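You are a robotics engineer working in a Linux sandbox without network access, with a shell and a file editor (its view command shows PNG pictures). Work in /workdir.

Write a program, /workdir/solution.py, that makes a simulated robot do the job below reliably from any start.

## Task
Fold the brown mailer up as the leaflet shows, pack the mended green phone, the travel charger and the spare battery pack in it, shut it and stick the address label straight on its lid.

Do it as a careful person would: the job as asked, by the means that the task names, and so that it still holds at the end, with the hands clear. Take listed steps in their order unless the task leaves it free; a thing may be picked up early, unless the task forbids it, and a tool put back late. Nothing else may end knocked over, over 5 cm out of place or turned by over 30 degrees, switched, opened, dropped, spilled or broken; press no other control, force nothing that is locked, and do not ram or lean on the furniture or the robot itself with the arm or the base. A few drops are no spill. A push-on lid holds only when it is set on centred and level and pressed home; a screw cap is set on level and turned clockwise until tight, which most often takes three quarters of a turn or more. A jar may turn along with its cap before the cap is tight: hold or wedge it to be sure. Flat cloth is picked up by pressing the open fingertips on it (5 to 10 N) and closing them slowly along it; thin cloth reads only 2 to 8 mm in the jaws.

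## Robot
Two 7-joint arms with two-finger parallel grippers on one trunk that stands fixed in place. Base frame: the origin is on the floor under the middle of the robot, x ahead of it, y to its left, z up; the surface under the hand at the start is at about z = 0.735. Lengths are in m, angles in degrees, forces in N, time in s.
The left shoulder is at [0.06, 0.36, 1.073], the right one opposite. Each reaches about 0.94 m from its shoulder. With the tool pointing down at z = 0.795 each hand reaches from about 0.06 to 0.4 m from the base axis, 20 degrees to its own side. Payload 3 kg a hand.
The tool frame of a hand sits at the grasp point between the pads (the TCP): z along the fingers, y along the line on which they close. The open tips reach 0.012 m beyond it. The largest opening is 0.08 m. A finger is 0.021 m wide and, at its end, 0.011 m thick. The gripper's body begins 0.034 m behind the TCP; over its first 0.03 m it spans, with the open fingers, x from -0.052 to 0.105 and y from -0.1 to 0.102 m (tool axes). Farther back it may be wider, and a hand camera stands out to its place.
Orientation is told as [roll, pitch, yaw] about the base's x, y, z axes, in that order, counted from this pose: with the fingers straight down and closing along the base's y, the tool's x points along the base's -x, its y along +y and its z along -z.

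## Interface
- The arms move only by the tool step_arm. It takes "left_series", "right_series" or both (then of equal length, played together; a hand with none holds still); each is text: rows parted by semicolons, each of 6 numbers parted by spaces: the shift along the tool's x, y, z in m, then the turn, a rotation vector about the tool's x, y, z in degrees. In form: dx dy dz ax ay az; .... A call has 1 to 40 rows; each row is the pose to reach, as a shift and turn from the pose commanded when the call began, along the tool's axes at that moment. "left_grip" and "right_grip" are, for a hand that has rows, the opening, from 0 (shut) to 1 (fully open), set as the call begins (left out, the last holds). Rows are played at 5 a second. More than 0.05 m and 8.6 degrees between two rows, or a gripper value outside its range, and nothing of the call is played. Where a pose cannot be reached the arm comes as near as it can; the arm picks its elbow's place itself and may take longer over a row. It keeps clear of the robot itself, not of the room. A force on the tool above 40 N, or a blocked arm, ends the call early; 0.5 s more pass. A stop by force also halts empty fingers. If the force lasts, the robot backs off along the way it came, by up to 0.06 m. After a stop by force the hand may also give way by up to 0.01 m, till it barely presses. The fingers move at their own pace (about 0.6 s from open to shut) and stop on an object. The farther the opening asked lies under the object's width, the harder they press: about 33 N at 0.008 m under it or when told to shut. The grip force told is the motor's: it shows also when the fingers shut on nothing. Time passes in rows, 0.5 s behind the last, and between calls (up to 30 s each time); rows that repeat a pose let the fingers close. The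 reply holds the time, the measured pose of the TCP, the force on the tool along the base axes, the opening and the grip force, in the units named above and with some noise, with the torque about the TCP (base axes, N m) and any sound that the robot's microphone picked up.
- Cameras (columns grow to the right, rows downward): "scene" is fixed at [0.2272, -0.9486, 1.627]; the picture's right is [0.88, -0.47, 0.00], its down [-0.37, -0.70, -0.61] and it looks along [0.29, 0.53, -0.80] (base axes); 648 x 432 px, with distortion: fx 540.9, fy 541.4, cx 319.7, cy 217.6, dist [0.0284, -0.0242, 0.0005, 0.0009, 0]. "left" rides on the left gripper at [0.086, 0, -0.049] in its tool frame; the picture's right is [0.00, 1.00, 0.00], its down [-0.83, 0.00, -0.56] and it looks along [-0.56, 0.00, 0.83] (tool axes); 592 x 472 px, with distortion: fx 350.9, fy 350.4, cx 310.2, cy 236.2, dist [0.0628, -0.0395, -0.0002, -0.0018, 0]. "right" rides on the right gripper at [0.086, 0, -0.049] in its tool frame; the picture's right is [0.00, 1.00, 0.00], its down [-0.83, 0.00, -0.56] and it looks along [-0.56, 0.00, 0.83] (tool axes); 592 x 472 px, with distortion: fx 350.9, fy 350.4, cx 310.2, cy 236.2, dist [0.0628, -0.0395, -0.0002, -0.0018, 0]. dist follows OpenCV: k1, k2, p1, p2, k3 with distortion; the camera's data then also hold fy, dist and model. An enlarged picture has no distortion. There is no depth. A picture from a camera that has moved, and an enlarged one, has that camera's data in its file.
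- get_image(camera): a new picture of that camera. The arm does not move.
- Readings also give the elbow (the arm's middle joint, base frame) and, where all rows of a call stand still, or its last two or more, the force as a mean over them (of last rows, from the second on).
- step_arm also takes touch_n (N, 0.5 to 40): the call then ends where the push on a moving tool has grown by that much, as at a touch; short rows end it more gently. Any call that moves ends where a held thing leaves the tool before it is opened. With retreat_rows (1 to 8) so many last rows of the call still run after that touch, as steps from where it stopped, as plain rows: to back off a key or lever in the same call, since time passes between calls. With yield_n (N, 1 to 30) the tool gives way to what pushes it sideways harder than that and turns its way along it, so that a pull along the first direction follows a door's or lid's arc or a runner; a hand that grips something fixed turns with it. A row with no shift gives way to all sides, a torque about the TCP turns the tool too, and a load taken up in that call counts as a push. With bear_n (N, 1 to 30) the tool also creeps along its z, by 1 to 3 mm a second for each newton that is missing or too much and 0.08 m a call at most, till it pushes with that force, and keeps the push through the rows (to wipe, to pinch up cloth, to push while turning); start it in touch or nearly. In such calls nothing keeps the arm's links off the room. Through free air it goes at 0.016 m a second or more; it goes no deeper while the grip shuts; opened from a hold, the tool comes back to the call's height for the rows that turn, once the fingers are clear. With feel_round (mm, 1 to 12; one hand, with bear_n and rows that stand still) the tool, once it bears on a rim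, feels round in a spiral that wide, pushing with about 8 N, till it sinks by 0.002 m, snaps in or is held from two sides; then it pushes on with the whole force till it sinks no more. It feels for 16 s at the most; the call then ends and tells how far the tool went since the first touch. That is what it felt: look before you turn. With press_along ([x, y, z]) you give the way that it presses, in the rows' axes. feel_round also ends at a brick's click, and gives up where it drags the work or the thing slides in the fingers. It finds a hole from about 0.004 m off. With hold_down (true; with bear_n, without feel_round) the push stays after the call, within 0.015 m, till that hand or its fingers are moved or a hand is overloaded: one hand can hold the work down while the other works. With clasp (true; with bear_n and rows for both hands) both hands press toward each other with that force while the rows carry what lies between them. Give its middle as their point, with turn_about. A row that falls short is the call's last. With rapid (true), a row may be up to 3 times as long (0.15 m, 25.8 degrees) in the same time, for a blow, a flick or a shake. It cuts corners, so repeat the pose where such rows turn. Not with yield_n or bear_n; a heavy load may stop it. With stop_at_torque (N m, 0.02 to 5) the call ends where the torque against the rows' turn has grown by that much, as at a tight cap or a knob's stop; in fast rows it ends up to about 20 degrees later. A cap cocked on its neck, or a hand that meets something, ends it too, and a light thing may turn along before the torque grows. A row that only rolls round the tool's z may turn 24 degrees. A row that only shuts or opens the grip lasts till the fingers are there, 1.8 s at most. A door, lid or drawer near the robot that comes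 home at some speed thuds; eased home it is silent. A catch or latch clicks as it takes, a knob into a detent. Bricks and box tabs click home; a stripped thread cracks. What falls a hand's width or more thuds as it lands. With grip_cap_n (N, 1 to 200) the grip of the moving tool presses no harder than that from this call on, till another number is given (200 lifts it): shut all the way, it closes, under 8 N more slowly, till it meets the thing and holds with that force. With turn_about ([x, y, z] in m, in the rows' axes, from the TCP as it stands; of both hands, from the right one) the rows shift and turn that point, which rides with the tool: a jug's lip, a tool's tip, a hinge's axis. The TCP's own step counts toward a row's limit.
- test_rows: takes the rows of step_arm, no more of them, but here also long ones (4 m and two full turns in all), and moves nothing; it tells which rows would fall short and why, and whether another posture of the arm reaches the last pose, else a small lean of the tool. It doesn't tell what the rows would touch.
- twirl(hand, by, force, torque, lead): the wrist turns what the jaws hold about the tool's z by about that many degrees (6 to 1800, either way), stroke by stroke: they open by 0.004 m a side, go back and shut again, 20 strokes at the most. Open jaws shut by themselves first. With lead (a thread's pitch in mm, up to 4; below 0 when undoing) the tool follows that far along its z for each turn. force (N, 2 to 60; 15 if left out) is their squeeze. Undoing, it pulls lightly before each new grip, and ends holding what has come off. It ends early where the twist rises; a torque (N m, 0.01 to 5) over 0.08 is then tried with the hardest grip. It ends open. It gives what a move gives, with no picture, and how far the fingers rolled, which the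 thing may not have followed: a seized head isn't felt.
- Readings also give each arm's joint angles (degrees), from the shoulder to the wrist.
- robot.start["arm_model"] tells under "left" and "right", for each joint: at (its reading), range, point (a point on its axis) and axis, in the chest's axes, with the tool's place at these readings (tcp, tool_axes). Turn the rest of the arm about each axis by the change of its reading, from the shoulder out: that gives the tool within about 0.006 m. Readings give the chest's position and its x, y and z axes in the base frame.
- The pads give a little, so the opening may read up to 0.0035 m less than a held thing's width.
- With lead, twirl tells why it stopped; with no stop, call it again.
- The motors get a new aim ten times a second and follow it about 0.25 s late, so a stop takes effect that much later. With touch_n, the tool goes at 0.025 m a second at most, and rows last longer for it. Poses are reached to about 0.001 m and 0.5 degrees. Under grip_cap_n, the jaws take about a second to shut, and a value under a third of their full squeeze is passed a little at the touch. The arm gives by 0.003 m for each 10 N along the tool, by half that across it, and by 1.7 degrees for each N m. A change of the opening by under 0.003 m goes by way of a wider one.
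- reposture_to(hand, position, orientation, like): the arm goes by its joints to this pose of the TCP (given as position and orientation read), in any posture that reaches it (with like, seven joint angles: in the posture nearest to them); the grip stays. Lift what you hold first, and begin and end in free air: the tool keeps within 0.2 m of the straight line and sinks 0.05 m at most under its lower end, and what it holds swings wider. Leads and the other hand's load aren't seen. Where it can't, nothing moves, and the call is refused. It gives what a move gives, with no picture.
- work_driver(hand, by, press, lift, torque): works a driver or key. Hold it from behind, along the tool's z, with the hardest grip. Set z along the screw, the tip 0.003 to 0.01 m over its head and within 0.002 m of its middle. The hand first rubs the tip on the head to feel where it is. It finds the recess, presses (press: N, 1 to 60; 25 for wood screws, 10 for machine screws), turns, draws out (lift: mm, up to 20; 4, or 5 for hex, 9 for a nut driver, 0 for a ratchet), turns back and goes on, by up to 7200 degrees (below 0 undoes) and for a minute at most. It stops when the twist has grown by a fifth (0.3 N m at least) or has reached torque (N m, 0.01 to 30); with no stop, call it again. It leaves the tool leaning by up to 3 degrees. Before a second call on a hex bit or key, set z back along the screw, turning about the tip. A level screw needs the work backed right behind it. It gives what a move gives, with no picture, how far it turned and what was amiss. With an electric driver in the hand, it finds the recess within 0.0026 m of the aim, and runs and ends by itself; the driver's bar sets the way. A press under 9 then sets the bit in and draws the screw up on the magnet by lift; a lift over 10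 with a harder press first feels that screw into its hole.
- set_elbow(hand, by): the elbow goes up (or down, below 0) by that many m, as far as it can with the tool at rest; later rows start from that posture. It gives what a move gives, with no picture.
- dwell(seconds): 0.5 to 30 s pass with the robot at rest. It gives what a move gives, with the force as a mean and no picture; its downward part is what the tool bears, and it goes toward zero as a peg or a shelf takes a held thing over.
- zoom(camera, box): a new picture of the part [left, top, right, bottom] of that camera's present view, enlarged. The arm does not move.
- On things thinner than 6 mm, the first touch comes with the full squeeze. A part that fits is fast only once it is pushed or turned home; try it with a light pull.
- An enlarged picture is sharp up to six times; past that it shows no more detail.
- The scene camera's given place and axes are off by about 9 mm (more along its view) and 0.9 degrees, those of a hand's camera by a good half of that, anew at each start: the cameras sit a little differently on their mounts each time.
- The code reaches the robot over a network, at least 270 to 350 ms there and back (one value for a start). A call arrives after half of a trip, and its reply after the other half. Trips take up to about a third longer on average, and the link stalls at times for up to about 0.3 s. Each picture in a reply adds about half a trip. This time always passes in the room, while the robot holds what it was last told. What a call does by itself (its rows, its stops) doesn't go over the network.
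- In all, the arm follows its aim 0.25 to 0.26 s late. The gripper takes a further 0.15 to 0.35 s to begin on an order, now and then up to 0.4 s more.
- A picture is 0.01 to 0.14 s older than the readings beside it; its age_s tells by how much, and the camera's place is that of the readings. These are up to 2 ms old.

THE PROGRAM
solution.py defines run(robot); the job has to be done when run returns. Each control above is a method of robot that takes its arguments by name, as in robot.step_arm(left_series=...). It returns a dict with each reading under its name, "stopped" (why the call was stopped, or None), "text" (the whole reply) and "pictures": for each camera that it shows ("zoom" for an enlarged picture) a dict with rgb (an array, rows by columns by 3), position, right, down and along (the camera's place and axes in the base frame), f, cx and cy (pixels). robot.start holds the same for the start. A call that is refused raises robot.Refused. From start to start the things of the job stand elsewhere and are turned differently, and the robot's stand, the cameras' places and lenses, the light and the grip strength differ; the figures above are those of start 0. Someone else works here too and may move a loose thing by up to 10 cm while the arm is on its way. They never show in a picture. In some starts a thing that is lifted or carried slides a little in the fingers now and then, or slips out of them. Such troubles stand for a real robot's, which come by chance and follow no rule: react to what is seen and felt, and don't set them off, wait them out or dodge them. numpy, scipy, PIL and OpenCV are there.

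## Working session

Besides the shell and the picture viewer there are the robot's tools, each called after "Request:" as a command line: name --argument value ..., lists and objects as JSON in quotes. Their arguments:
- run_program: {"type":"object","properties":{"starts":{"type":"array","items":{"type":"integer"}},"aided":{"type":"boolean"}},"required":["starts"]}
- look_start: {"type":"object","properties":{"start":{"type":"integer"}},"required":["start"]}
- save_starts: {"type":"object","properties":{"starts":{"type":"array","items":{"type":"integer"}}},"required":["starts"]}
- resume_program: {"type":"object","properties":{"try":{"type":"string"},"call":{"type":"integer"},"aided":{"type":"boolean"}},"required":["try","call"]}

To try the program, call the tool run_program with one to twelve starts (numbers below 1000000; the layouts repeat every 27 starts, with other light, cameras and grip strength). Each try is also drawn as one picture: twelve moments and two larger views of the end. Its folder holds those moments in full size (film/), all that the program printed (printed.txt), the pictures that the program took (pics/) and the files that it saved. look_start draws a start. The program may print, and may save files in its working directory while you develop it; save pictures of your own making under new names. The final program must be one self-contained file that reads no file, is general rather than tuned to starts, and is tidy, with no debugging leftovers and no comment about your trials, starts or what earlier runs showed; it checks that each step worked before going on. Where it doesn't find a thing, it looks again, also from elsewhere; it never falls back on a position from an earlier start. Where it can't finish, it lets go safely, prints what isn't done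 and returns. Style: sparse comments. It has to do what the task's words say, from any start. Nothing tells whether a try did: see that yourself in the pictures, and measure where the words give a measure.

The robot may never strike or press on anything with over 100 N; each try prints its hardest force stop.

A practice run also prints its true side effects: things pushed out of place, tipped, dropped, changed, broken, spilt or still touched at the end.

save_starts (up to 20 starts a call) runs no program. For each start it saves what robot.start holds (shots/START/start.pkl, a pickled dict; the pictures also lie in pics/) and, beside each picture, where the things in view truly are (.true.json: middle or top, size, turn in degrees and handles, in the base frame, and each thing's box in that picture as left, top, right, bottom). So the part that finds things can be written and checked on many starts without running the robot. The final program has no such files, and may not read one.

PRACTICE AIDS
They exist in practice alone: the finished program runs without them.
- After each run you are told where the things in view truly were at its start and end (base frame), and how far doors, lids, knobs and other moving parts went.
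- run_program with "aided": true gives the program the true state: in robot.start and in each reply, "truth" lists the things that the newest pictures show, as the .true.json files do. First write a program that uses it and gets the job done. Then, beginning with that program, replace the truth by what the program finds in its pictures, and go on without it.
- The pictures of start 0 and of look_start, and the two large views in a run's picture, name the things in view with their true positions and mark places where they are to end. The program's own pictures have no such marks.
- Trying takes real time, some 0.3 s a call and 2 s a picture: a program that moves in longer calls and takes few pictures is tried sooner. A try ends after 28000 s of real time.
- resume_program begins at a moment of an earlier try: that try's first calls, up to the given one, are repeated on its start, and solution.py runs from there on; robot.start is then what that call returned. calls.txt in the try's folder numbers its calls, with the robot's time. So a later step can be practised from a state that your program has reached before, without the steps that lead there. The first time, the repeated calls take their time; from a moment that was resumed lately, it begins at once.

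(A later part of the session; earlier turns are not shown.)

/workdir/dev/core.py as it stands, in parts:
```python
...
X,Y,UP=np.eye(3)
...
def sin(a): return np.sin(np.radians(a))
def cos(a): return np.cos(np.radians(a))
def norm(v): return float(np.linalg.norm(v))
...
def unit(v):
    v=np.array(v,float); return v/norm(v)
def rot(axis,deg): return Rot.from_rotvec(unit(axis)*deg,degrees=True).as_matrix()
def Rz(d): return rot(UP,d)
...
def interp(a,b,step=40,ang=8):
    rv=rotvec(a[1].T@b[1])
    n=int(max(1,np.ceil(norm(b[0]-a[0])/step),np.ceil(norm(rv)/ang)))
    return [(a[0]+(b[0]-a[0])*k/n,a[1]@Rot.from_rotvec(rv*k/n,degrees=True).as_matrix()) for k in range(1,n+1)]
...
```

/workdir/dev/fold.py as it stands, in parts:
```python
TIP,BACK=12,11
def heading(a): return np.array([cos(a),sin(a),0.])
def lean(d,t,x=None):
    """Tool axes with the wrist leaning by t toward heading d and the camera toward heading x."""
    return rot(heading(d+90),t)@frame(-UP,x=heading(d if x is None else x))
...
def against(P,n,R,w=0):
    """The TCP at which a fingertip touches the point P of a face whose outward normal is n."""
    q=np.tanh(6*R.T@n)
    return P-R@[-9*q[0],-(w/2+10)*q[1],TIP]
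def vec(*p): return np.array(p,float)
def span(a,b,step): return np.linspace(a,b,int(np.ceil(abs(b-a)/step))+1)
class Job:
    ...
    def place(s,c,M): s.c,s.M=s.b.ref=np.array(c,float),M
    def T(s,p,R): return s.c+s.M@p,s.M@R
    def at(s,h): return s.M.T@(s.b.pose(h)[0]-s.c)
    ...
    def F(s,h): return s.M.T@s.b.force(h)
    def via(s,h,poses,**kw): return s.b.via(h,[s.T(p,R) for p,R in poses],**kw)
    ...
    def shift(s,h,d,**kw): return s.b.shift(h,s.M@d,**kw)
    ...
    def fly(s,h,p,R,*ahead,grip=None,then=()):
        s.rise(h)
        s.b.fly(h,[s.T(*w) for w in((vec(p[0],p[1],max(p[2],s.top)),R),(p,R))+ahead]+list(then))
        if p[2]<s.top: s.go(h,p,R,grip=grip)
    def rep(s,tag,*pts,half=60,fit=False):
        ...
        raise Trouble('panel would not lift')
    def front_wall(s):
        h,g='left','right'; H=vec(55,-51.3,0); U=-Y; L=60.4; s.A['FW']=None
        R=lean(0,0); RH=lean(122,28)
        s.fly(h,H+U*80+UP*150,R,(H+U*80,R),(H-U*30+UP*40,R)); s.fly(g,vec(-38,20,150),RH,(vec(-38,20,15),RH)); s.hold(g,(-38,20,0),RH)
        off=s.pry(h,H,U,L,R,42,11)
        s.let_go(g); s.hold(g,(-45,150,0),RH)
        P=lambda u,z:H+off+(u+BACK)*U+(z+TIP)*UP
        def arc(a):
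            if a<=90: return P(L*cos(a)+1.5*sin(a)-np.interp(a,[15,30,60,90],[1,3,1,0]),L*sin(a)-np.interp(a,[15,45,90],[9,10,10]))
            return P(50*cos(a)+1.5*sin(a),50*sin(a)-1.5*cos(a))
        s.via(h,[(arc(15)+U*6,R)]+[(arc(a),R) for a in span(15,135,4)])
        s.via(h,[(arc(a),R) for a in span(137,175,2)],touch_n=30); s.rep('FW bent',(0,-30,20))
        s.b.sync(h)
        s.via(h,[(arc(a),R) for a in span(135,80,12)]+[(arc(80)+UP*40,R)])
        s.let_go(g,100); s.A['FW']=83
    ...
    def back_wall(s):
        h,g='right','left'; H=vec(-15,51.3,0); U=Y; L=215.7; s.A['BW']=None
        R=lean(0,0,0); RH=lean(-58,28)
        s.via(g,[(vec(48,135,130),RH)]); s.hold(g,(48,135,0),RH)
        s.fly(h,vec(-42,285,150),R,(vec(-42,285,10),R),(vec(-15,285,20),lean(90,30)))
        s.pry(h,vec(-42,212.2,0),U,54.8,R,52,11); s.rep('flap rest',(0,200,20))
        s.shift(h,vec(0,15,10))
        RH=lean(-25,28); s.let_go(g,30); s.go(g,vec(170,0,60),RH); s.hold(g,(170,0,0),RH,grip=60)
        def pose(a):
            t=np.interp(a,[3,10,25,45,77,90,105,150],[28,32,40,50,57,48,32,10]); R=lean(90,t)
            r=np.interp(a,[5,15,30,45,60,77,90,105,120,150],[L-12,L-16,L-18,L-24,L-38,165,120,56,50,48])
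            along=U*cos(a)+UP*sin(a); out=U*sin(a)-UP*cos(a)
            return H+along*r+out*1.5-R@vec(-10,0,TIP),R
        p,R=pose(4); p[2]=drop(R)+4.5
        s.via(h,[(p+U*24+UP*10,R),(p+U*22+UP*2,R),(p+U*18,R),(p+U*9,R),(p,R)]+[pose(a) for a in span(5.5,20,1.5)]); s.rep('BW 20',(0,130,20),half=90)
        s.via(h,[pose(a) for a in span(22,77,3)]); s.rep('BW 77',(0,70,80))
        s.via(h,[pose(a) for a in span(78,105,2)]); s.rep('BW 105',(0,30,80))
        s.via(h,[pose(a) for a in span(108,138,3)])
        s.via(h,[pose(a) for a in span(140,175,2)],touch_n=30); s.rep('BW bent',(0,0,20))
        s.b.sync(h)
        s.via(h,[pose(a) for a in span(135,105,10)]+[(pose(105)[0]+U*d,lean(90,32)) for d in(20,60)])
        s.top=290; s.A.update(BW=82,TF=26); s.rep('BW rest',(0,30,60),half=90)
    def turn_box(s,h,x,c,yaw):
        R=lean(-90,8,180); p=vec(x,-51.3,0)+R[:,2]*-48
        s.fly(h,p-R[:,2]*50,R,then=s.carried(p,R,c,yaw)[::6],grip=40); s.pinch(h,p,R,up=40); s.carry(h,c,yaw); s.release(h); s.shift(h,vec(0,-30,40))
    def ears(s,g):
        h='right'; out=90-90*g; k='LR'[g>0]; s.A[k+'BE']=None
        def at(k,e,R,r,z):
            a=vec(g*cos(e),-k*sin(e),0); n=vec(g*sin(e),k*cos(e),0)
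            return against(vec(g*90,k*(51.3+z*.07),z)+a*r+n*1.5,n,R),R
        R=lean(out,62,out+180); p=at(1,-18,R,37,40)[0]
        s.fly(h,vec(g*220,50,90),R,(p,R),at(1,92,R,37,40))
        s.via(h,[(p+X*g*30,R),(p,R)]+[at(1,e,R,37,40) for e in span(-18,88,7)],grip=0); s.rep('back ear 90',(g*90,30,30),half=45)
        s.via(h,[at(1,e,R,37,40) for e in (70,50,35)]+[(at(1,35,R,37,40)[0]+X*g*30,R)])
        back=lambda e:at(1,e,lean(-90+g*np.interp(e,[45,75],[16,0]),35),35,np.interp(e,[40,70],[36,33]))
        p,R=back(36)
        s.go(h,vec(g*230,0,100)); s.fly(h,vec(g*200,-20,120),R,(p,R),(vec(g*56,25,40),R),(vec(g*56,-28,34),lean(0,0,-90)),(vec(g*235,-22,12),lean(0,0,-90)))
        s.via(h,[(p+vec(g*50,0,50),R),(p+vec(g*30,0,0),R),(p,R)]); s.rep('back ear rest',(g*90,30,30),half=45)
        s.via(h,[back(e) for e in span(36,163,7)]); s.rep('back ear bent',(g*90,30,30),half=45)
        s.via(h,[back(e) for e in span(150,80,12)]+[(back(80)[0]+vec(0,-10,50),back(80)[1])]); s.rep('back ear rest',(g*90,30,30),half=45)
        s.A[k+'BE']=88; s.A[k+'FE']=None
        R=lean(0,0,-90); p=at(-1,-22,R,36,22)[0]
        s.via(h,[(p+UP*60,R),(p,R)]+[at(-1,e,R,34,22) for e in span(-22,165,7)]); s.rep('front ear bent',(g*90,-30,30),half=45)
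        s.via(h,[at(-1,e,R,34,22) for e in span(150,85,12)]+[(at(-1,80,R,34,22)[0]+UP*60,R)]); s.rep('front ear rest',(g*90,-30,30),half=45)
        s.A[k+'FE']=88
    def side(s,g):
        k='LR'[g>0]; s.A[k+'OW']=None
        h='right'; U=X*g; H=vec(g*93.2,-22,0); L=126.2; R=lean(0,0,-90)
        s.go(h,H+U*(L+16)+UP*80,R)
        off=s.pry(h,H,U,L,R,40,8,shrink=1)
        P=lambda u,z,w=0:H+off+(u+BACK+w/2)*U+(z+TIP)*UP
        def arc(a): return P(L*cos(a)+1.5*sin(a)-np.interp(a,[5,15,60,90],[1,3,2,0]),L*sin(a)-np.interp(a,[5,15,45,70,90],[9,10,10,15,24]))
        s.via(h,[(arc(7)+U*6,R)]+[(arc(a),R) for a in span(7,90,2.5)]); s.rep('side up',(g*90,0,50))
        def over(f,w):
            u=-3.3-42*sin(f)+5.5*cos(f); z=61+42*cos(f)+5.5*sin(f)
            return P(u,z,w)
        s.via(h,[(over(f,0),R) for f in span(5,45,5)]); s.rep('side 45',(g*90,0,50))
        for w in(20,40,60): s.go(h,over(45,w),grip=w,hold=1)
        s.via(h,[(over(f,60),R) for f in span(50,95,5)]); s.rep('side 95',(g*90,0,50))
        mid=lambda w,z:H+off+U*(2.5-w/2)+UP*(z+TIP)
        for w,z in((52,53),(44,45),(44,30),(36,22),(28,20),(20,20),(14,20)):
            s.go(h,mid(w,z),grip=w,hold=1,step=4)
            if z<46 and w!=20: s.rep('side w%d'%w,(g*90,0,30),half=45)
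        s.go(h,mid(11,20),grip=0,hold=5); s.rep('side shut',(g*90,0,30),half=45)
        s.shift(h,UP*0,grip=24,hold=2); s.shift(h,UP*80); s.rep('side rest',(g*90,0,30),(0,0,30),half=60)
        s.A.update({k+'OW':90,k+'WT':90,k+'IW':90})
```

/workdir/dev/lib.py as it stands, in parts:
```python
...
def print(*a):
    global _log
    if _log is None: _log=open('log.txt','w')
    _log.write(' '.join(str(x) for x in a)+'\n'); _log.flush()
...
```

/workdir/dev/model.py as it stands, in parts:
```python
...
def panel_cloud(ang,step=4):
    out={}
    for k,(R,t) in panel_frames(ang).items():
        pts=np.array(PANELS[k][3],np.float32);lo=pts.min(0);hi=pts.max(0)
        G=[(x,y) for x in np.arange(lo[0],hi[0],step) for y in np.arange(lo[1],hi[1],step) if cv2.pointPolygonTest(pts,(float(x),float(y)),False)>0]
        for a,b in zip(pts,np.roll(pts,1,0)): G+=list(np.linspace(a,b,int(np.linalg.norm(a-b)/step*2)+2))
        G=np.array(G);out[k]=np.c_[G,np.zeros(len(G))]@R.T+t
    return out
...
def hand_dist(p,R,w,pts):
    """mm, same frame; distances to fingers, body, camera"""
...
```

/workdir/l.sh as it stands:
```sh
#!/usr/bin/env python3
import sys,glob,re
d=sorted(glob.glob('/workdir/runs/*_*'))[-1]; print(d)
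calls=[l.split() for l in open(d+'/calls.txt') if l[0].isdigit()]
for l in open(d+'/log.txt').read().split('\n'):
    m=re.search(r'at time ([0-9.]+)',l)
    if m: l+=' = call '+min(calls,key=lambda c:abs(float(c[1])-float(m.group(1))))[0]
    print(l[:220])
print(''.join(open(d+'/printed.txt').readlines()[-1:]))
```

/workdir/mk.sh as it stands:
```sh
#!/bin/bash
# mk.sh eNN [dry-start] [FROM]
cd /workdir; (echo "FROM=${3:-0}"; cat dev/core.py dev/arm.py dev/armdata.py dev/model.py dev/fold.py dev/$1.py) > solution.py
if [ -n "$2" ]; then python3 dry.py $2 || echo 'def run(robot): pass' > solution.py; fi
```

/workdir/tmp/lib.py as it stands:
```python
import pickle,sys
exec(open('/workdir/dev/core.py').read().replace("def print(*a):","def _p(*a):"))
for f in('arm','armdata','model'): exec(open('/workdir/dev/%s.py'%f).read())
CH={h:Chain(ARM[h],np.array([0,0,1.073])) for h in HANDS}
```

```bash
cd /workdir; python3 - <<'EOF'
import re
s=open('dev/fold.py').read()
s=s.replace("""    def front_wall(s):""","""    def crease(s,h,path,d):
        s.via(h,path,touch_n=22)
        for i in range(5):
            f=norm(s.F(h))
            if f>35: break
            s.shift(h,d*min((37.5-f)/2.9,4),step=1,hold=2,soft=True)
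            if s.b.last['stopped']: break
    def front_wall(s):""")
s=s.replace("return P(50*cos(a)+1.5*sin(a),50*sin(a)-1.5*cos(a))","r=np.interp(a,[90,120],[50,55]); return P(r*cos(a)+1.5*sin(a),r*sin(a)-1.5*cos(a))")
s=s.replace("s.via(h,[(arc(a),R) for a in span(137,175,2)],touch_n=30); s.rep","s.crease(h,[(arc(a),R) for a in span(137,175,2)],unit((0,.45,-1))); s.rep")
s=s.replace("[L-12,L-16,L-18,L-24,L-38,165,120,56,50,48]","[L-12,L-16,L-18,L-24,L-38,165,120,56,54,55]")
s=s.replace("s.via(h,[pose(a) for a in span(140,175,2)],touch_n=30); s.rep","s.crease(h,[pose(a) for a in span(140,175,2)],unit((0,-.45,-1))); s.rep")
a=s.index("    def ears(s,g):"); b=s.index("    def side(s,g):")
s=s[:a]+'''    def ears(s,g):
        h='right'; k='LR'[g>0]; s.A[k+'BE']=None
        def spot(k,e,r,z,tilt):
            Q=rot(X,-k*tilt)
            return vec(90,k*51.3,0)+Q@vec(r*cos(e)+1.5*sin(e),k*(1.5*cos(e)-r*sin(e)),z),Q@vec(sin(e),k*cos(e),0)
        def sided(p,R): return p*[g,1,1],R*np.outer([g,1,1],[1,g,1])
        def back(e):
            a,t,u,r,z=[np.interp(e,[-20,15,50,90,150],v) for v in((-4,11,40,77,77),(35,34,31,30,30),(-2,4,11,9,9),(38,38,36,31,39),(21,25,31,32,26))]
            R=Rz(-a)@rot(X,-u)@lean(0,t); P,n=spot(1,e,r,z,8)
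            return sided(P-R@vec(-9*np.tanh(4*n@R[:,0]),30*np.sign(heading(90-a)@R[:,1]),TIP-2),R)
        def front(e):
            R=lean(0,0,-90); P,n=spot(-1,e,np.interp(e,[0,90,150],[36,31,39]),22,5)
            return sided(against(P,n,R),R)
        p,R=back(-22)
        s.fly(h,p+vec(g*70,0,60),R,(p,R),back(50),back(150),front(0),front(150),(vec(g*235,-22,12),front(0)[1]),grip=60)
        s.via(h,[(p+vec(g*35,0,8),R),(p,R)]); s.rep('back ear start',(g*90,30,30),half=45)
        s.via(h,[back(e) for e in span(-22,60,6)]); s.rep('back ear 60',(g*90,30,30),half=45)
        s.via(h,[back(e) for e in span(66,152,6)],hold=1); s.rep('back ear bent',(g*90,30,30),half=45)
        p,R=back(85)
        s.via(h,[back(e) for e in span(145,85,12)]+[(p-R[:,2]*45,R),(vec(g*110,-85,100),front(0)[1])]); s.rep('back ear rest',(g*90,30,30),half=45)
        s.A[k+'BE']=85; s.A[k+'FE']=None
        p,R=front(-26)
        s.via(h,[(vec(p[0],p[1],90),R),(p,R)]+[front(e) for e in span(-26,155,7)],grip=0,hold=1); s.rep('front ear bent',(g*90,-30,30),half=45)
        s.via(h,[front(e) for e in span(145,75,12)]+[(front(70)[0]+UP*55,R)]); s.rep('front ear rest',(g*90,-30,30),half=45)
        s.A[k+'FE']=85
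'''+s[b:]
open('dev/fold.py','w').write(s)
EOF
./mk.sh e21 7 0; tail -25 tmp/log.txt | cut -c1-150 | grep -v '^#'
```

```text
!! call 92 ['right'] ik 0 gap 45 [array([ -63.2,   57.6,   59.9,  121.6,  -39.5,   65.2, -144.5])]
  near 5 right BW cam 5 [-38.   20.   13.8]
  near 5 right L cam 5 [-38.   20.   13.8]
  near 5 right LBE cam 5 [-38.   20.   13.8]
  near 5 right LLW cam 5 [-38.   20.   13.8]
  near 6 right BW cam 5 [-38.   20.   13.8]
  near 6 right L cam 5 [-38.   20.   13.8]
  near 6 right LBE cam 5 [-38.   20.   13.8]
  near 6 right LLW cam 5 [-38.   20.   13.8]
  near 7 right BW cam 5 [-38.   20.   13.8]
  near 7 right L cam 5 [-38.   20.   13.8]
  near 7 right LBE cam 5 [-38.   20.   13.8]
  near 7 right LLW cam 5 [-38.   20.   13.8]
  near 32 left FW finger -3 [ 28. -54.  47.]
  near 38 left B cam 5 [ 48.  135.   13.8]
  near 38 left ROW cam 5 [ 48.  135.   13.8]
  near 39 left B cam 5 [ 48.  135.   13.8]
  near 39 left ROW cam 5 [ 48.  135.   13.8]
  near 40 left B cam 5 [ 48.  135.   13.8]
  near 40 left ROW cam 5 [ 48.  135.   13.8]
  near 75 right FW finger -1 [-35.  -58.   47.5]
  near 90 right LLW body 5 [-128.3   39.5   28.7]
  near 91 right LLW body 5 [-128.3   39.5   28.7]
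  near 94 right FW body 6 [-111.8  -79.3   32.4]
  near 112 right LFE finger -2 [-69.5 -22.   62.3]
  near 114 right LFE finger -2 [-73.5 -22.   39.3]
  near 115 right LFE finger -1 [-78.2 -22.   33. ]
  near 115 right LFE body 6 [-80.2 -22.   32. ]
  near 116 right LFE body 6 [-84.2 -22.   32. ]
  near 117 right LFE body 6 [-87.2 -22.   32. ]
  near 118 right LFE finger -4 [-88.7 -22.   32. ]
  near 118 right LFE body 6 [-88.7 -22.   32. ]
  near 119 right LFE body 6 [-88.7 -22.   32. ]
dry ok gap 45 120 calls 294 s
```

Request:
run_program --starts '[7]' --aided true

```text
start 7: the program crashed; ended at 254 s after 119 calls; force stops 1, the hardest at 48 N; side effects: pk box right inner is still touched; picture: runs/063_start7/film.png
truly, at the start (base frame, m): brown mailer middle [0.547, -0.282, 0.738], turned 132.0 degrees; mended green phone middle [0.558, -0.632, 0.743], turned 1.0 degrees; brown mailer inside top [0.544, -0.285, 0.74], turned 132.0 degrees; travel charger middle [0.399, -0.657, 0.745], turned 134.0 degrees; spare battery pack middle [0.644, -0.739, 0.743], turned 92.0 degrees; address label middle [0.466, 0.021, 0.81], turned -95.0 degrees; brown mailer right front ear middle [0.533, -0.145, 0.738], turned to -0.0 degrees (shut 90.0, open 0.0); label feeder middle [0.509, 0.017, 0.772], turned -95.0 degrees; brown mailer front wall middle [0.608, -0.228, 0.738], turned to 0.0 degrees (shut 90.0, open 0.0); brown mailer left lid wing middle [0.495, -0.468, 0.738], turned to 0.0 degrees (shut 90.0, open 0.0); brown mailer right outer wall middle [0.465, -0.189, 0.738], turned to -0.0 degrees (shut 90.0, open 0.0); brown mailer tuck flap middle [0.368, -0.441, 0.738], turned to -0.0 degrees (shut 90.0, open 0.0); brown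 mailer right wall top middle [0.442, -0.164, 0.738], turned to -0.0 degrees (shut 90.0, open 0.0); brown mailer lid middle [0.425, -0.39, 0.738], turned to -0.0 degrees (shut 90.0, open 0.0); brown mailer right inner wall middle [0.421, -0.139, 0.738], turned to -0.0 degrees (shut 90.0, open 0.0); brown mailer left back ear middle [0.561, -0.42, 0.738], turned to 0.0 degrees (shut 90.0, open 0.0)
truly, at the end (base frame, m): brown mailer middle [0.522, -0.312, 0.739], turned 87.0 degrees; mended green phone middle [0.558, -0.632, 0.743], turned 1.0 degrees; brown mailer inside top [0.518, -0.312, 0.74], turned 87.0 degrees; travel charger middle [0.399, -0.657, 0.745], turned 134.0 degrees; spare battery pack middle [0.644, -0.739, 0.743], turned 92.0 degrees; address label middle [0.467, 0.021, 0.81], turned -95.0 degrees; brown mailer right inner wall middle [0.532, -0.121, 0.738], turned to 0.3 degrees (shut 90.0, open 0.0); brown mailer left front ear middle [0.585, -0.424, 0.766], turned to -33.4 degrees (shut 90.0, open 0.0); brown mailer right outer wall middle [0.529, -0.188, 0.739], turned to -0.1 degrees (shut 90.0, open 0.0); brown mailer right back ear middle [0.464, -0.199, 0.767], turned to -28.9 degrees (shut 90.0, open 0.0); brown mailer right front ear middle [0.595, -0.206, 0.766], turned to -31.8 degrees (shut 90.0, open 0.0); brown mailer left outer wall middle [0.516, -0.436, 0.739], turned to 0.0 degrees (shut 90.0, open 0.0); brown mailer front wall middle [0.578, -0.315, 0.768], turned to 82.3 degrees (shut 90.0, open 0.0); brown mailer left wall top middle [0.515, -0.47, 0.739], turned to -0.0 degrees (shut 90.0, open 0.0); brown mailer right lid wing middle [0.467, -0.205, 0.849], turned to -4.0 degrees (shut 90.0, open 0.0); brown mailer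 left inner wall middle [0.513, -0.503, 0.739], turned to -0.0 degrees (shut 90.0, open 0.0)
truly, parts that move: brown mailer right front ear turns from 90 (shut) to 0 (open) degrees: -0 at the start, -68.3 to -0 on the way, -31.8 at the end; brown mailer front wall turns from 90 (shut) to 0 (open) degrees: 0 at the start, 0 to 160.7 on the way, 82.3 at the end; brown mailer left lid wing turns from 90 (shut) to 0 (open) degrees: 0 at the start, 0 to 1.8 on the way, 0.5 at the end; brown mailer right outer wall turns from 90 (shut) to 0 (open) degrees: -0 at the start, -0.7 to 3 on the way, -0.1 at the end; brown mailer tuck flap turns from 90 (shut) to 0 (open) degrees: -0 at the start, -0 to 115.3 on the way, 64.4 at the end; brown mailer right wall top turns from 90 (shut) to 0 (open) degrees: -0 at the start, -1.1 to -0 on the way, -0.2 at the end; brown mailer lid turns from 90 (shut) to 0 (open) degrees: -0 at the start, -13 to 10.9 on the way, 0.3 at the end; brown mailer right inner wall turns from 90 (shut) to 0 (open) degrees: -0 at the start, -0 to 1.2 on the way, 0.3 at the end
Traceback (most recent call last):
  File "solution.py", line 453, in run
    print('>> STEP',i,'at time',j.b.last['time']); j.rep('',(0,0,20),half=90,fit=True); steps[i]()
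                                                                                        ~~~~~~~~^^
  File "solution.py", line 445, in s3
    def s3(): j.ears(g)
              ~~~~~~^^^
  File "solution.py", line 407, in ears
    s.via(h,[(vec(p[0],p[1],90),R),(p,R)]+[front(e) for e in span(-26,155,7)],grip=0,hold=1); s.rep('front ear bent',(g*90,-30,30),half=45)
    ~~~~~^^^^^^^^^^^^^^^^^^^^^^^^^^^^^^^^^^^^^^^^^^^^^^^^^^^^^^^^^^^^^^^^^^^^^^^^^^^^^^^^^^^
  File "solution.py", line 268, in via
    def via(s,h,poses,**kw): return s.b.via(h,[s.T(p,R) for p,R in poses],**kw)
                                    ~~~~~~~^^^^^^^^^^^^^^^^^^^^^^^^^^^^^^^^^^^^
  File "solution.py", line 112, in via
    return s.play({h:path+[path[-1]]*hold},{h:grip},**kw)
           ~~~~~~^^^^^^^^^^^^^^^^^^^^^^^^^^^^^^^^^^^^^^^^
  File "solution.py", line 105, in play
    if not soft and 'as much as was asked' not in s.last['text']: raise Trouble(s.last['stopped'])
                                                                  ^^^^^^^^^^^^^^^^^^^^^^^^^^^^^^^^
<run_path>.Trouble: stopped in row 5 (right hand): the force on the tool passed its limit at 48 N (the readings are from after the stop); the commanded pose is now the measured one
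```

```bash
cd /workdir; ./l.sh > tmp/o.txt; grep -n '>>' tmp/o.txt | cut -c1-150 | head -24; grep -B5 'W bent' tmp/o.txt | cut -c1-120; sed -n '/STEP 3/,$p' tmp/o.txt | cut -c1-170
```

```text
2:>> STEP 0 at time 0.0 = call 1
3:>>   ([0.547, -0.282, 0.738], 132.0, 0)
22:>> pried True FW=42 ([0.546, -0.283, 0.738], 132.0, 0)
36:>> FW bent FW=161 RFE=-68 ([0.546, -0.283, 0.738], 132.0, 0)
39:>> FW rest FW=87 LFE=-33 RFE=-33 ([0.546, -0.283, 0.739], 132.0, 0)
46:>> STEP 1 at time 92.7 = call 41
47:>>  FW=90 LFE=-33 RFE=-33 ([0.549, -0.239, 0.739], 160.0, 0)
66:>> pried True FW=90 TF=56 ([0.548, -0.238, 0.739], 160.0, 0)
68:>> flap rest FW=90 TF=26 ([0.548, -0.238, 0.739], 160.0, 0)
77:>> BW 20 FW=90 L=7 RFE=-33 TF=33 ([0.548, -0.237, 0.739], 160.0, 0)
79:>> BW 77 BW=69 L=11 RFE=-33 TF=29 ([0.548, -0.237, 0.739], 160.0, 0)
81:>> BW 105 BW=105 FW=90 RFE=-33 ([0.548, -0.237, 0.739], 160.0, 0)
89:>> BW bent BW=158 FW=78 L=-13 LBE=-64 RBE=-64 RFE=-33 RLW=-17 ([0.548, -0.237, 0.738], 161.0, 0)
91:>> BW rest BW=147 L=4 LBE=-36 RBE=-36 RFE=-33 RLW=-8 ([0.548, -0.237, 0.739], 161.0, 0)
95:>> STEP 2 at time 192.3 = call 88
96:>>  BW=94 FW=79 L=2 LBE=-31 RBE=-31 RLW=-4 TF=26 ([0.549, -0.237, 0.738], 160.0, 0)
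107:>> turned BW=80 FW=82 LBE=-29 LFE=-33 RFE=-33 TF=64 ([0.53, -0.31, 0.738], 90.0, 0)
116:>> STEP 3 at time 227.4 = call 106
117:>>  FW=82 LFE=-33 RBE=-29 RFE=-33 RLW=-4 TF=64 ([0.53, -0.31, 0.739], 90.0, 0)
123:>> back ear start LBE=-49 LLW=2 LOW=-3 RBE=-29 RFE=-33 RIW=1 ROW=3 RWT=-1 ([0.53, -0.31, 0.743], 90.0, 3)
125:>> back ear 60 LBE=-31 LFE=-33 LOW=-1 RBE=-29 RFE=-33 RIW=1 RWT=-1 ([0.53, -0.31, 0.739], 90.0, 1)
127:>> back ear bent BW=86 FW=82 LBE=-31 RBE=-29 RFE=-33 RIW=1 RWT=-1 ([0.53, -0.31, 0.739], 90.0, 0)
129:>> back ear rest FW=82 LFE=-33 RBE=-29 RFE=-33 RIW=1 RLW=-4 RWT=-1 ([0.53, -0.31, 0.739], 90.0, 0)
#28 t=64 l [ 53.6 -17.7  42.8] err [-1.4 -1.4  1.3] 0.3 F [ 4.6 -4.4  8.1] w 0.0 g 79 
#29 t=66 l [ 53.7 -16.3  40.6] err [-1.3 -1.6  2.7] 0.3 F [ 6.4 -4.7 12.1] w 0.0 g 77 
#30 t=68 l [ 53.4 -15.1  38.9] err [-1.6 -2.1  4.7] 0.3 F [ 7.6 -5.9 14.1] w 0.0 g 77 
#31 t=71 l [ 53.4 -13.9  36.4] err [-1.6 -2.5  5.8] 0.3 F [ 8.2 -6.1 15.7] w 0.0 g 76 
#32 t=73 l [ 53.4 -11.3  31.2] err [-1.6 -1.6  4.3] 0.5 F [ 4.8 -5.  13.6] w 0.0 g 74 
>> FW bent FW=161 RFE=-68 ([0.546, -0.283, 0.738], 132.0, 0)
--
#79 t=174 r [-15.7  18.5  43.2] err [-0.7 -1.1  3.1] 3.8 F [0.9 8.1 8.4] w 0.0 g 54 
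#80 t=176 r [-15.6  16.7  40.7] err [-0.6 -1.3  4.2] 3.7 F [ 1.8  9.4 13.9] w 0.0 g 54 
#81 t=178 r [-15.8  15.4  38.7] err [-0.8 -1.   5.9] 3.5 F [ 1.5  8.4 16.5] w 0.0 g 54 
#82 t=181 r [-15.6  13.6  35.9] err [-0.6 -1.2  6.7] 3.5 F [ 3.5 11.9 18.6] w 0.0 g 54 
#83 t=183 r [-15.4  11.5  31.5] err [-0.4 -1.6  6. ] 3.4 F [ 1.9  6.7 16.7] w 0.0 g 53 
>> BW bent BW=158 FW=78 L=-13 LBE=-64 RBE=-64 RFE=-33 RLW=-17 ([0.548, -0.237, 0.738], 161.0, 0)
>> STEP 3 at time 227.4 = call 106
>>  FW=82 LFE=-33 RBE=-29 RFE=-33 RLW=-4 TF=64 ([0.53, -0.31, 0.739], 90.0, 0)
#109 t=230 r [-33.9 -95.6 288.1] err [ 1.  -2.  -1.9] 0.1 F [-0.6  0.5  0. ] w 39.4 g 202 
#110 t=234 r [-197.7   39.1  290.3] err [ 0.6 -0.4  0.3] 0.3 F [-0.   0.5  0.5] w 39.4 g 335 
   q 8 [-121.6   38.1   98.1  130.9   -4.6   67.  -100.6] [-121.1   40.2   98.   130.9   -6.7   66.8  -98.8]
#111 t=237 r [-200.4   38.9   89.1] err [-2.1 -0.6  0.4] 0.2 F [ 0.8 -0.5 -0.1] w 59.4 g 275 
#112 t=239 r [-130.4   39.    28.2] err [-2.1 -0.5 -0.5] 0.4 F [-4.8  0.2  0.6] w 59.4 g 203 
>> back ear start LBE=-49 LLW=2 LOW=-3 RBE=-29 RFE=-33 RIW=1 ROW=3 RWT=-1 ([0.53, -0.31, 0.743], 90.0, 3)
#114 t=243 r [-92.8   2.3  47.1] err [-0.2  0.4 -0. ] 0.4 F [-0.   0.1  0. ] w 59.4 g 140 
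>> back ear 60 LBE=-31 LFE=-33 LOW=-1 RBE=-29 RFE=-33 RIW=1 RWT=-1 ([0.53, -0.31, 0.739], 90.0, 1)
#116 t=248 r [-32.1  16.3  36.8] err [-1.2 -0.3 -0.5] 0.3 F [-0.4  0.5  0.5] w 59.4 g 45 
>> back ear bent BW=86 FW=82 LBE=-31 RBE=-29 RFE=-33 RIW=1 RWT=-1 ([0.53, -0.31, 0.739], 90.0, 0)
#118 t=252 r [-108.2  -86.6  102. ] err [ 1.8 -1.6  2. ] 0.2 F [-0.   0.5  0.3] w 59.4 g 130 
>> back ear rest FW=82 LFE=-33 RBE=-29 RFE=-33 RIW=1 RLW=-4 RWT=-1 ([0.53, -0.31, 0.739], 90.0, 0)
#120 t=254 r [-113.2  -83.3   50.7] err [-48.  -56.9  15.2] 0.6 F [-0.2 -2.  -0.5] w 8.0 g 124 stopped in row 5 (right hand): the force on the tool passed its limit at 48

<run_path>.Trouble: stopped in row 5 (right hand): the force on the tool passed its limit at 48 N (the readings are from after the stop); the commanded pose is now the me
```

```bash
cd /workdir; cat > tmp/ear4.py <<'EOF'
exec(open('/workdir/tmp/lib.py').read())
exec(open('/workdir/dev/fold.py').read())
import itertools
def spot(k,e,r,z,tilt):
    Q=rot(X,-k*tilt)
    return vec(90,k*51.3,0)+Q@vec(r*cos(e)+1.5*sin(e),k*(1.5*cos(e)-r*sin(e)),z),Q@vec(sin(e),k*cos(e),0)
a=np.vstack([v for W in(76,89) for k,v in panel_cloud({'BW':W,'FW':85,'TF':25,'RBE':-20,'RFE':-20},5).items() if k in('RLW','L','BW','RFE')]);a=a[a[:,0]>40]
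ear=np.vstack([panel_cloud({'BW':W,'RBE':e},5)['RBE'] for W in(76,89) for e in(-10,-24)])
tab=np.array([(x,y,0) for x in range(120,280,10) for y in range(-80,180,10)],float)
o=[]
for A,t,u,r,z in itertools.product((-25,-12,0,12),(34,38,42),(-10,0,10,20),(40,44),(22,28,34)):
    R=Rz(-A)@rot(X,-u)@lean(0,t); P,n=spot(1,-38,r,z,8)
    p=P-R@vec(-9*np.tanh(4*n@R[:,0]),39*np.sign(heading(90-A)@R[:,1]),TIP-2)
    c=[min(hand_dist(p,R,78,q)) for q in(a,ear,tab)]; c[1]+=2
    o.append((min(c),A,t,u,r,z,np.array(c),p))
for x in sorted(o,key=lambda x:-x[0])[:8]: print(*x)
EOF
time python3 tmp/ear4.py
```

```text
3.8037857399817625 -25 34 -10 44 28 [4.2 3.8 4.6] [144.8  48.9  25.9]
3.230928870820165 -25 38 -10 40 34 [3.2 3.7 4.4] [142.7  48.   31.3]
2.429344247264034 -25 38 -10 44 34 [2.4 5.2 2.7] [145.9  50.4  30.9]
2.425700703896979 -25 34 -10 44 34 [2.4 5.  8.5] [144.8  49.7  31.8]
2.2081208691842917 -25 34 -10 40 28 [2.2 2.5 3. ] [141.6  46.5  26.2]
1.8977664161354966 -12 38 -10 44 34 [1.9 5.4 6.7] [133.8  44.9  34.2]
1.3714266163794004 -12 38 -10 44 28 [3.7 3.8 1.4] [133.8  44.   28.2]
1.2743213640304298 0 42 -10 44 34 [1.3 4.4 1.4] [124.9  43.5  35.2]
real	0m3.342s
user	0m3.063s
sys	0m0.158s
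```

```bash
cd /workdir; python3 - <<'EOF'
s=open('dev/fold.py').read()
a=s.index("    def crease(s"); b=s.index("    def front_wall(s):")
s=s[:a]+'''    def crease(s,h,pose,k,goal):
        """Presses a long wall over, till the fingertip's place tells that it lies at the goal angle."""
        a=goal-6
        s.via(h,[pose(v) for v in span(132,a,2)],hold=2)
        for i in range(5):
            R=s.M.T@s.b.pose(h)[1]; tip=s.at(h)+R[:,2]*TIP
            edge=max((tip+R[:,j]*d for j,w in((0,10),(1,10.5)) for d in(-w,w)),key=lambda p:-k*p[1])
            now=178.3-np.degrees(np.arctan2(edge[2],51.3-k*edge[1])); print('   wall %.1f'%now); now=now+3.4
            if now>goal-.8 or norm(s.F(h))>32: break
            a+=min(goal-now,4); s.via(h,[pose(a)],step=1.5,hold=2)
'''+s[b:]
s=s.replace("now=178.3-np.degrees(np.arctan2(edge[2],51.3-k*edge[1])); print('   wall %.1f'%now); now=now+3.4","now=181.6-np.degrees(np.arctan2(edge[2],51.3-k*edge[1])); print('   wall %.1f'%now)")
s=s.replace("s.crease(h,[(arc(a),R) for a in span(137,175,2)],unit((0,.45,-1)))","s.crease(h,lambda a:(arc(a),R),-1,151)").replace("span(15,135,4)","span(15,130,4)")
s=s.replace("s.crease(h,[pose(a) for a in span(140,175,2)],unit((0,-.45,-1)))","s.crease(h,pose,1,151)").replace("span(108,138,3)","span(108,130,3)")
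s=s.replace("def back(e):","def back(e,w=60):").replace("[-20,15,50,90,150],v) for v in((-4,11,40,77,77),(35,34,31,30,30),(-2,4,11,9,9),(38,38,36,31,39),(21,25,31,32,26))","[-32,15,50,90,150],v) for v in((-18,11,40,77,77),(35,34,31,30,30),(-8,4,11,9,9),(44,39,36,31,39),(27,26,31,32,26))")
s=s.replace("30*np.sign(heading(90-a)","w/2*np.sign(heading(90-a)")
s=s.replace("p,R=back(-22)","p,R=back(-32,76)").replace("front(0)[1]),grip=60)","front(0)[1]),grip=76)")
s=s.replace("s.via(h,[back(e) for e in span(-22,60,6)]);","s.via(h,[back(e,76) for e in span(-32,2,6)]); s.via(h,[back(e) for e in span(10,60,6)],grip=60);")
s=s.replace("(vec(g*110,-85,100),front(0)[1])])","(vec(g*110,-85,100),front(0)[1])]); s.shift(h,UP*0,grip=0)")
s=s.replace("p,R=front(-26)","p,R=front(-36)").replace("span(-26,155,7)","span(-36,155,7)")
s=s.replace("R=lean(-90,8,180); p=vec(x,-51.3,0)+R[:,2]*-48","R=lean(-90,8,180); p=vec(x,-51.3,0)+R[:,2]*-48")
s=s.replace("s.via(h,[pose(a) for a in span(135,105,10)]+[(pose(105)[0]+U*d,lean(90,32)) for d in(20,60)])","s.via(h,[pose(a) for a in span(135,105,6)]+[(pose(105)[0]+U*d,lean(90,32)) for d in(10,20,35,60)])")
open('dev/fold.py','w').write(s)
EOF
./mk.sh e21 7 0 | grep -v 'cam 5'
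```

```text
!! call 83 ['right'] ik 0 gap 45 [array([ -64.2,   59.1,   60.9,  121.4,  -41.2,   66.2, -143.5])]
  near 27 left FW finger -3 [ 28. -54.  47.]
  near 65 right FW finger -1 [-35.  -58.   47.5]
  near 86 right FW body 6 [-110.8  -81.    32.3]
  near 104 right LFE finger -2 [-69.5 -22.   62.3]
  near 106 right LFE finger -2 [-73.5 -22.   39.3]
  near 107 right LFE finger -1 [-78.2 -22.   33. ]
  near 107 right LFE body 6 [-80.2 -22.   32. ]
  near 108 right LFE body 6 [-84.2 -22.   32. ]
  near 109 right LFE body 6 [-87.2 -22.   32. ]
  near 110 right LFE finger -4 [-88.7 -22.   32. ]
  near 110 right LFE body 6 [-88.7 -22.   32. ]
  near 111 right LFE body 6 [-88.7 -22.   32. ]
dry ok gap 45 112 calls 280 s
```

Request:
run_program --starts '[7]' --aided true

```text
start 7: the program crashed; ended at 255 s after 119 calls; force stops 1, the hardest at 40 N; side effects: pk box front is still touched; pk box right inner is still touched; picture: runs/064_start7/film.png
truly, at the start (base frame, m): brown mailer middle [0.547, -0.282, 0.738], turned 132.0 degrees; mended green phone middle [0.558, -0.632, 0.743], turned 1.0 degrees; brown mailer inside top [0.544, -0.285, 0.74], turned 132.0 degrees; travel charger middle [0.399, -0.657, 0.745], turned 134.0 degrees; spare battery pack middle [0.644, -0.739, 0.743], turned 92.0 degrees; address label middle [0.466, 0.021, 0.81], turned -95.0 degrees; brown mailer right front ear middle [0.533, -0.145, 0.738], turned to -0.0 degrees (shut 90.0, open 0.0); label feeder middle [0.509, 0.017, 0.772], turned -95.0 degrees; brown mailer front wall middle [0.608, -0.228, 0.738], turned to 0.0 degrees (shut 90.0, open 0.0); brown mailer left lid wing middle [0.495, -0.468, 0.738], turned to 0.0 degrees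 (shut 90.0, open 0.0); brown mailer right outer wall middle [0.465, -0.189, 0.738], turned to -0.0 degrees (shut 90.0, open 0.0); brown mailer tuck flap middle [0.368, -0.441, 0.738], turned to -0.0 degrees (shut 90.0, open 0.0); brown mailer right wall top middle [0.442, -0.164, 0.738], turned to -0.0 degrees (shut 90.0, open 0.0); brown mailer lid middle [0.425, -0.39, 0.738], turned to -0.0 degrees (shut 90.0, open 0.0); brown mailer right inner wall middle [0.421, -0.139, 0.738], turned to -0.0 degrees (shut 90.0, open 0.0); brown mailer left back ear middle [0.561, -0.42, 0.738], turned to 0.0 degrees (shut 90.0, open 0.0)
truly, at the end (base frame, m): brown mailer middle [0.508, -0.309, 0.739], turned 82.0 degrees; mended green phone middle [0.558, -0.632, 0.743], turned 1.0 degrees; brown mailer inside top [0.504, -0.308, 0.74], turned 82.0 degrees; travel charger middle [0.399, -0.657, 0.745], turned 134.0 degrees; spare battery pack middle [0.644, -0.739, 0.743], turned 92.0 degrees; address label middle [0.466, 0.021, 0.81], turned -95.0 degrees; brown mailer right inner wall middle [0.535, -0.12, 0.738], turned to 0.6 degrees (shut 90.0, open 0.0); brown mailer left front ear middle [0.53, -0.426, 0.765], turned to 0.8 degrees (shut 90.0, open 0.0); brown mailer right outer wall middle [0.526, -0.186, 0.739], turned to 0.0 degrees (shut 90.0, open 0.0); brown mailer right front ear middle [0.567, -0.204, 0.767], turned to -10.0 degrees (shut 90.0, open 0.0); brown mailer left outer wall middle [0.489, -0.431, 0.739], turned to 0.2 degrees (shut 90.0, open 0.0); brown mailer right back ear middle [0.459, -0.188, 0.764], turned to -8.6 degrees (shut 90.0, open 0.0); brown mailer front wall middle [0.546, -0.314, 0.766], turned to 113.9 degrees (shut 90.0,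 open 0.0); brown mailer left back ear middle [0.452, -0.395, 0.774], turned to 81.1 degrees (shut 90.0, open 0.0); brown mailer left wall top middle [0.484, -0.465, 0.739], turned to 0.3 degrees (shut 90.0, open 0.0); brown mailer left inner wall middle [0.48, -0.497, 0.74], turned to 1.1 degrees (shut 90.0, open 0.0)
truly, parts that move: brown mailer right front ear turns from 90 (shut) to 0 (open) degrees: -0 at the start, -27.2 to -0 on the way, -10 at the end; brown mailer front wall turns from 90 (shut) to 0 (open) degrees: 0 at the start, 0 to 148.4 on the way, 113.9 at the end; brown mailer left lid wing turns from 90 (shut) to 0 (open) degrees: 0 at the start, 0 to 2.6 on the way, 0.8 at the end; brown mailer right outer wall turns from 90 (shut) to 0 (open) degrees: -0 at the start, -1.2 to 2.8 on the way, 0 at the end; brown mailer tuck flap turns from 90 (shut) to 0 (open) degrees: -0 at the start, -0 to 55.5 on the way, 26.1 at the end; brown mailer right wall top turns from 90 (shut) to 0 (open) degrees: -0 at the start, -1.1 to 0.4 on the way, -0.6 at the end; brown mailer lid turns from 90 (shut) to 0 (open) degrees: -0 at the start, -6 to 12.4 on the way, 0.9 at the end; brown mailer right inner wall turns from 90 (shut) to 0 (open) degrees: -0 at the start, -0 to 1.3 on the way, 0.6 at the end
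Traceback (most recent call last):
  File "solution.py", line 456, in run
    print('>> STEP',i,'at time',j.b.last['time']); j.rep('',(0,0,20),half=90,fit=True); steps[i]()
                                                                                        ~~~~~~~~^^
  File "solution.py", line 448, in s3
    def s3(): j.ears(g)
              ~~~~~~^^^
  File "solution.py", line 410, in ears
    s.via(h,[(vec(p[0],p[1],90),R),(p,R)]+[front(e) for e in span(-36,155,7)],grip=0,hold=1); s.rep('front ear bent',(g*90,-30,30),half=45)
    ~~~~~^^^^^^^^^^^^^^^^^^^^^^^^^^^^^^^^^^^^^^^^^^^^^^^^^^^^^^^^^^^^^^^^^^^^^^^^^^^^^^^^^^^
  File "solution.py", line 268, in via
    def via(s,h,poses,**kw): return s.b.via(h,[s.T(p,R) for p,R in poses],**kw)
                                    ~~~~~~~^^^^^^^^^^^^^^^^^^^^^^^^^^^^^^^^^^^^
  File "solution.py", line 112, in via
    return s.play({h:path+[path[-1]]*hold},{h:grip},**kw)
           ~~~~~~^^^^^^^^^^^^^^^^^^^^^^^^^^^^^^^^^^^^^^^^
  File "solution.py", line 105, in play
    if not soft and 'as much as was asked' not in s.last['text']: raise Trouble(s.last['stopped'])
                                                                  ^^^^^^^^^^^^^^^^^^^^^^^^^^^^^^^^
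<run_path>.Trouble: stopped in row 29 (left hand): the force on the tool passed its limit at 40 N (the readings are from after the stop); the commanded pose is now the measured one
```

```bash
cd /workdir; ./l.sh > tmp/o.txt; sed '/STEP 3/,$d' tmp/o.txt | grep  -e '>>' -e wall | cut -c1-150 ; sed -n '/STEP 3/,$p' tmp/o.txt | cut -c1-170
```

```text
>> STEP 0 at time 0.0 = call 1
>>   ([0.547, -0.282, 0.738], 132.0, 0)
>> pried True FW=42 ([0.547, -0.283, 0.738], 132.0, 0)
   wall 139.2
   wall 142.2
   wall 144.9
   wall 148.1
   wall 150.5
>> FW bent FW=148 RFE=-27 ([0.547, -0.283, 0.738], 132.0, 0)
>> FW rest FW=87 LFE=-10 RFE=-10 ([0.547, -0.283, 0.739], 132.0, 0)
>> STEP 1 at time 90.1 = call 42
>>  FW=87 LFE=-10 RFE=-10 ([0.544, -0.241, 0.739], 160.0, 0)
>> pried True TF=56 ([0.543, -0.24, 0.739], 160.0, 0)
>> flap rest TF=26 ([0.543, -0.24, 0.739], 160.0, 0)
>> BW 20 FW=87 L=7 RFE=-10 TF=33 ([0.543, -0.24, 0.739], 160.0, 0)
>> BW 77 BW=68 L=12 RFE=-10 TF=29 ([0.543, -0.24, 0.739], 160.0, 0)
>> BW 105 BW=106 FW=87 RFE=-10 ([0.543, -0.24, 0.739], 160.0, 0)
   wall 142.3
   wall 145.2
   wall 148.1
   wall 150.6
>> BW bent BW=150 FW=87 L=-6 LBE=-31 RBE=-31 RFE=-10 RLW=-17 ([0.544, -0.239, 0.738], 160.0, 0)
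>> BW rest BW=139 L=4 LBE=-14 RBE=-14 RFE=-10 RLW=-2 ROW=-1 ([0.544, -0.239, 0.739], 160.0, 0)
>> STEP 2 at time 184.2 = call 86
>>  BW=87 FW=87 L=2 LBE=-13 RBE=-13 RLW=-2 TF=26 ([0.543, -0.239, 0.738], 160.0, 0)
>> turned BW=82 FW=81 L=1 LBE=-13 LFE=-10 RFE=-10 TF=26 ([0.531, -0.313, 0.738], 90.0, 0)
>> STEP 3 at time 221.6 = call 104
>>  FW=81 L=1 LFE=-10 RBE=-13 RFE=-10 RLW=-2 ([0.531, -0.313, 0.739], 90.0, 0)
#107 t=225 r [-36.7 -93.6 288.3] err [-4.1  0.  -1.7] 0.3 F [ 0.7 -0.3  1. ] w 39.8 g 204 
#108 t=228 r [-212.1   43.6  289.8] err [ 0.4 -0.1 -0.2] 0.2 F [ 0.7 -0.8  0. ] w 39.8 g 352 
   q 10 [-124.9   38.2   98.6  131.9   -3.5   64.8  -88.3] [-124.3   40.    98.4  131.9   -5.4   64.8  -86.7]
#109 t=230 r [-207.6   45.9   85.3] err [ 4.9  2.2 -2. ] 0.2 F [ 0.4 -0.1  0.2] w 75.6 g 285 
#110 t=232 r [-140.3   44.2   25.8] err [ 2.2  0.5 -1.5] 0.2 F [-1.6  0.7  0.3] w 75.6 g 217 
>> back ear start LBE=-13 LLW=3 LOW=-1 RBE=-13 RFE=-10 RIW=1 RWT=-1 ([0.531, -0.313, 0.74], 90.0, 1)
#112 t=234 r [-136.4   15.9   31.8] err [-0.6 -0.9 -1.8] 0.0 F [-0.4  1.   0.5] w 75.7 g 207 
#113 t=237 r [-92.8   1.1  46.8] err [-0.1 -0.8 -0.3] 0.1 F [-1.9  1.3 -0.3] w 59.9 g 143 
>> back ear 60 LBE=55 LFE=-10 RBE=-13 RFE=-10 RIW=1 ROW=3 RWT=-1 ([0.531, -0.312, 0.743], 90.0, 3)
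#115 t=242 r [-31.1  17.   36.4] err [-0.2  0.4 -0.9] 0.2 F [-0.7  0.2  0.3] w 59.6 g 46 
>> back ear bent BW=74 FW=81 LBE=152 RBE=-13 RFE=-10 RIW=1 RWT=-1 ([0.531, -0.313, 0.739], 90.0, 0)
#117 t=246 r [-110.   -86.8  100.5] err [ 0.  -1.8  0.5] 0.2 F [ 0.  -0.5  0.3] w 59.6 g 132 
#118 t=248 r [-109.8  -86.4  100.4] err [ 0.2 -1.4  0.4] 0.2 F [-0.1 -0.1  0.1] w 0.3 g 131 
>> back ear rest FW=81 LFE=-10 RBE=-13 RFE=-10 RIW=1 RLW=-2 RWT=-1 ([0.531, -0.313, 0.739], 90.0, 0)
#120 t=255 r [-91.3 -15.4  39.2] err [-26.1  11.    3.7] 0.5 F [-1.  -0.2  1.5] w 0.3 g 84 stopped in row 29 (left hand): the force on the tool passed its limit at 40 N (

<run_path>.Trouble: stopped in row 29 (left hand): the force on the tool passed its limit at 40 N (the readings are from after the stop); the commanded pose is now the me
```

```bash
cd /workdir; cat > dev/e23.py <<'EOF'
def run(robot):
    j=s=Job(robot); j.place(vec(540,-280,738.5),Rz(0)); j.rep('resumed',(0,0,20),half=130,fit=True); j.top=290
    h='right'; g=-1
    def spot(k,e,r,z,tilt):
        Q=rot(X,-k*tilt)
        return vec(90,k*51.3,0)+Q@vec(r*cos(e)+1.5*sin(e),k*(1.5*cos(e)-r*sin(e)),z),Q@vec(sin(e),k*cos(e),0)
    def sided(p,R): return p*[g,1,1],R*np.outer([g,1,1],[1,g,1])
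    def front(e):
        R=lean(0,0,-90); P,n=spot(-1,e,np.interp(e,[0,90,150],[36,31,39]),22,5)
        return sided(against(P,n,R),R)
    p,R=front(-36)
    s.via(h,[(vec(p[0],p[1],90),R),(p,R)],hold=1); s.rep('start',(g*90,-40,30),half=45)
    for a in(-15,0,15,30,45,60):
        s.via(h,[front(a-7),front(a)],hold=1); s.rep('e %d'%a,(g*90,-40,30),half=45)
EOF
./mk.sh e23
```

```text
(no output)
```

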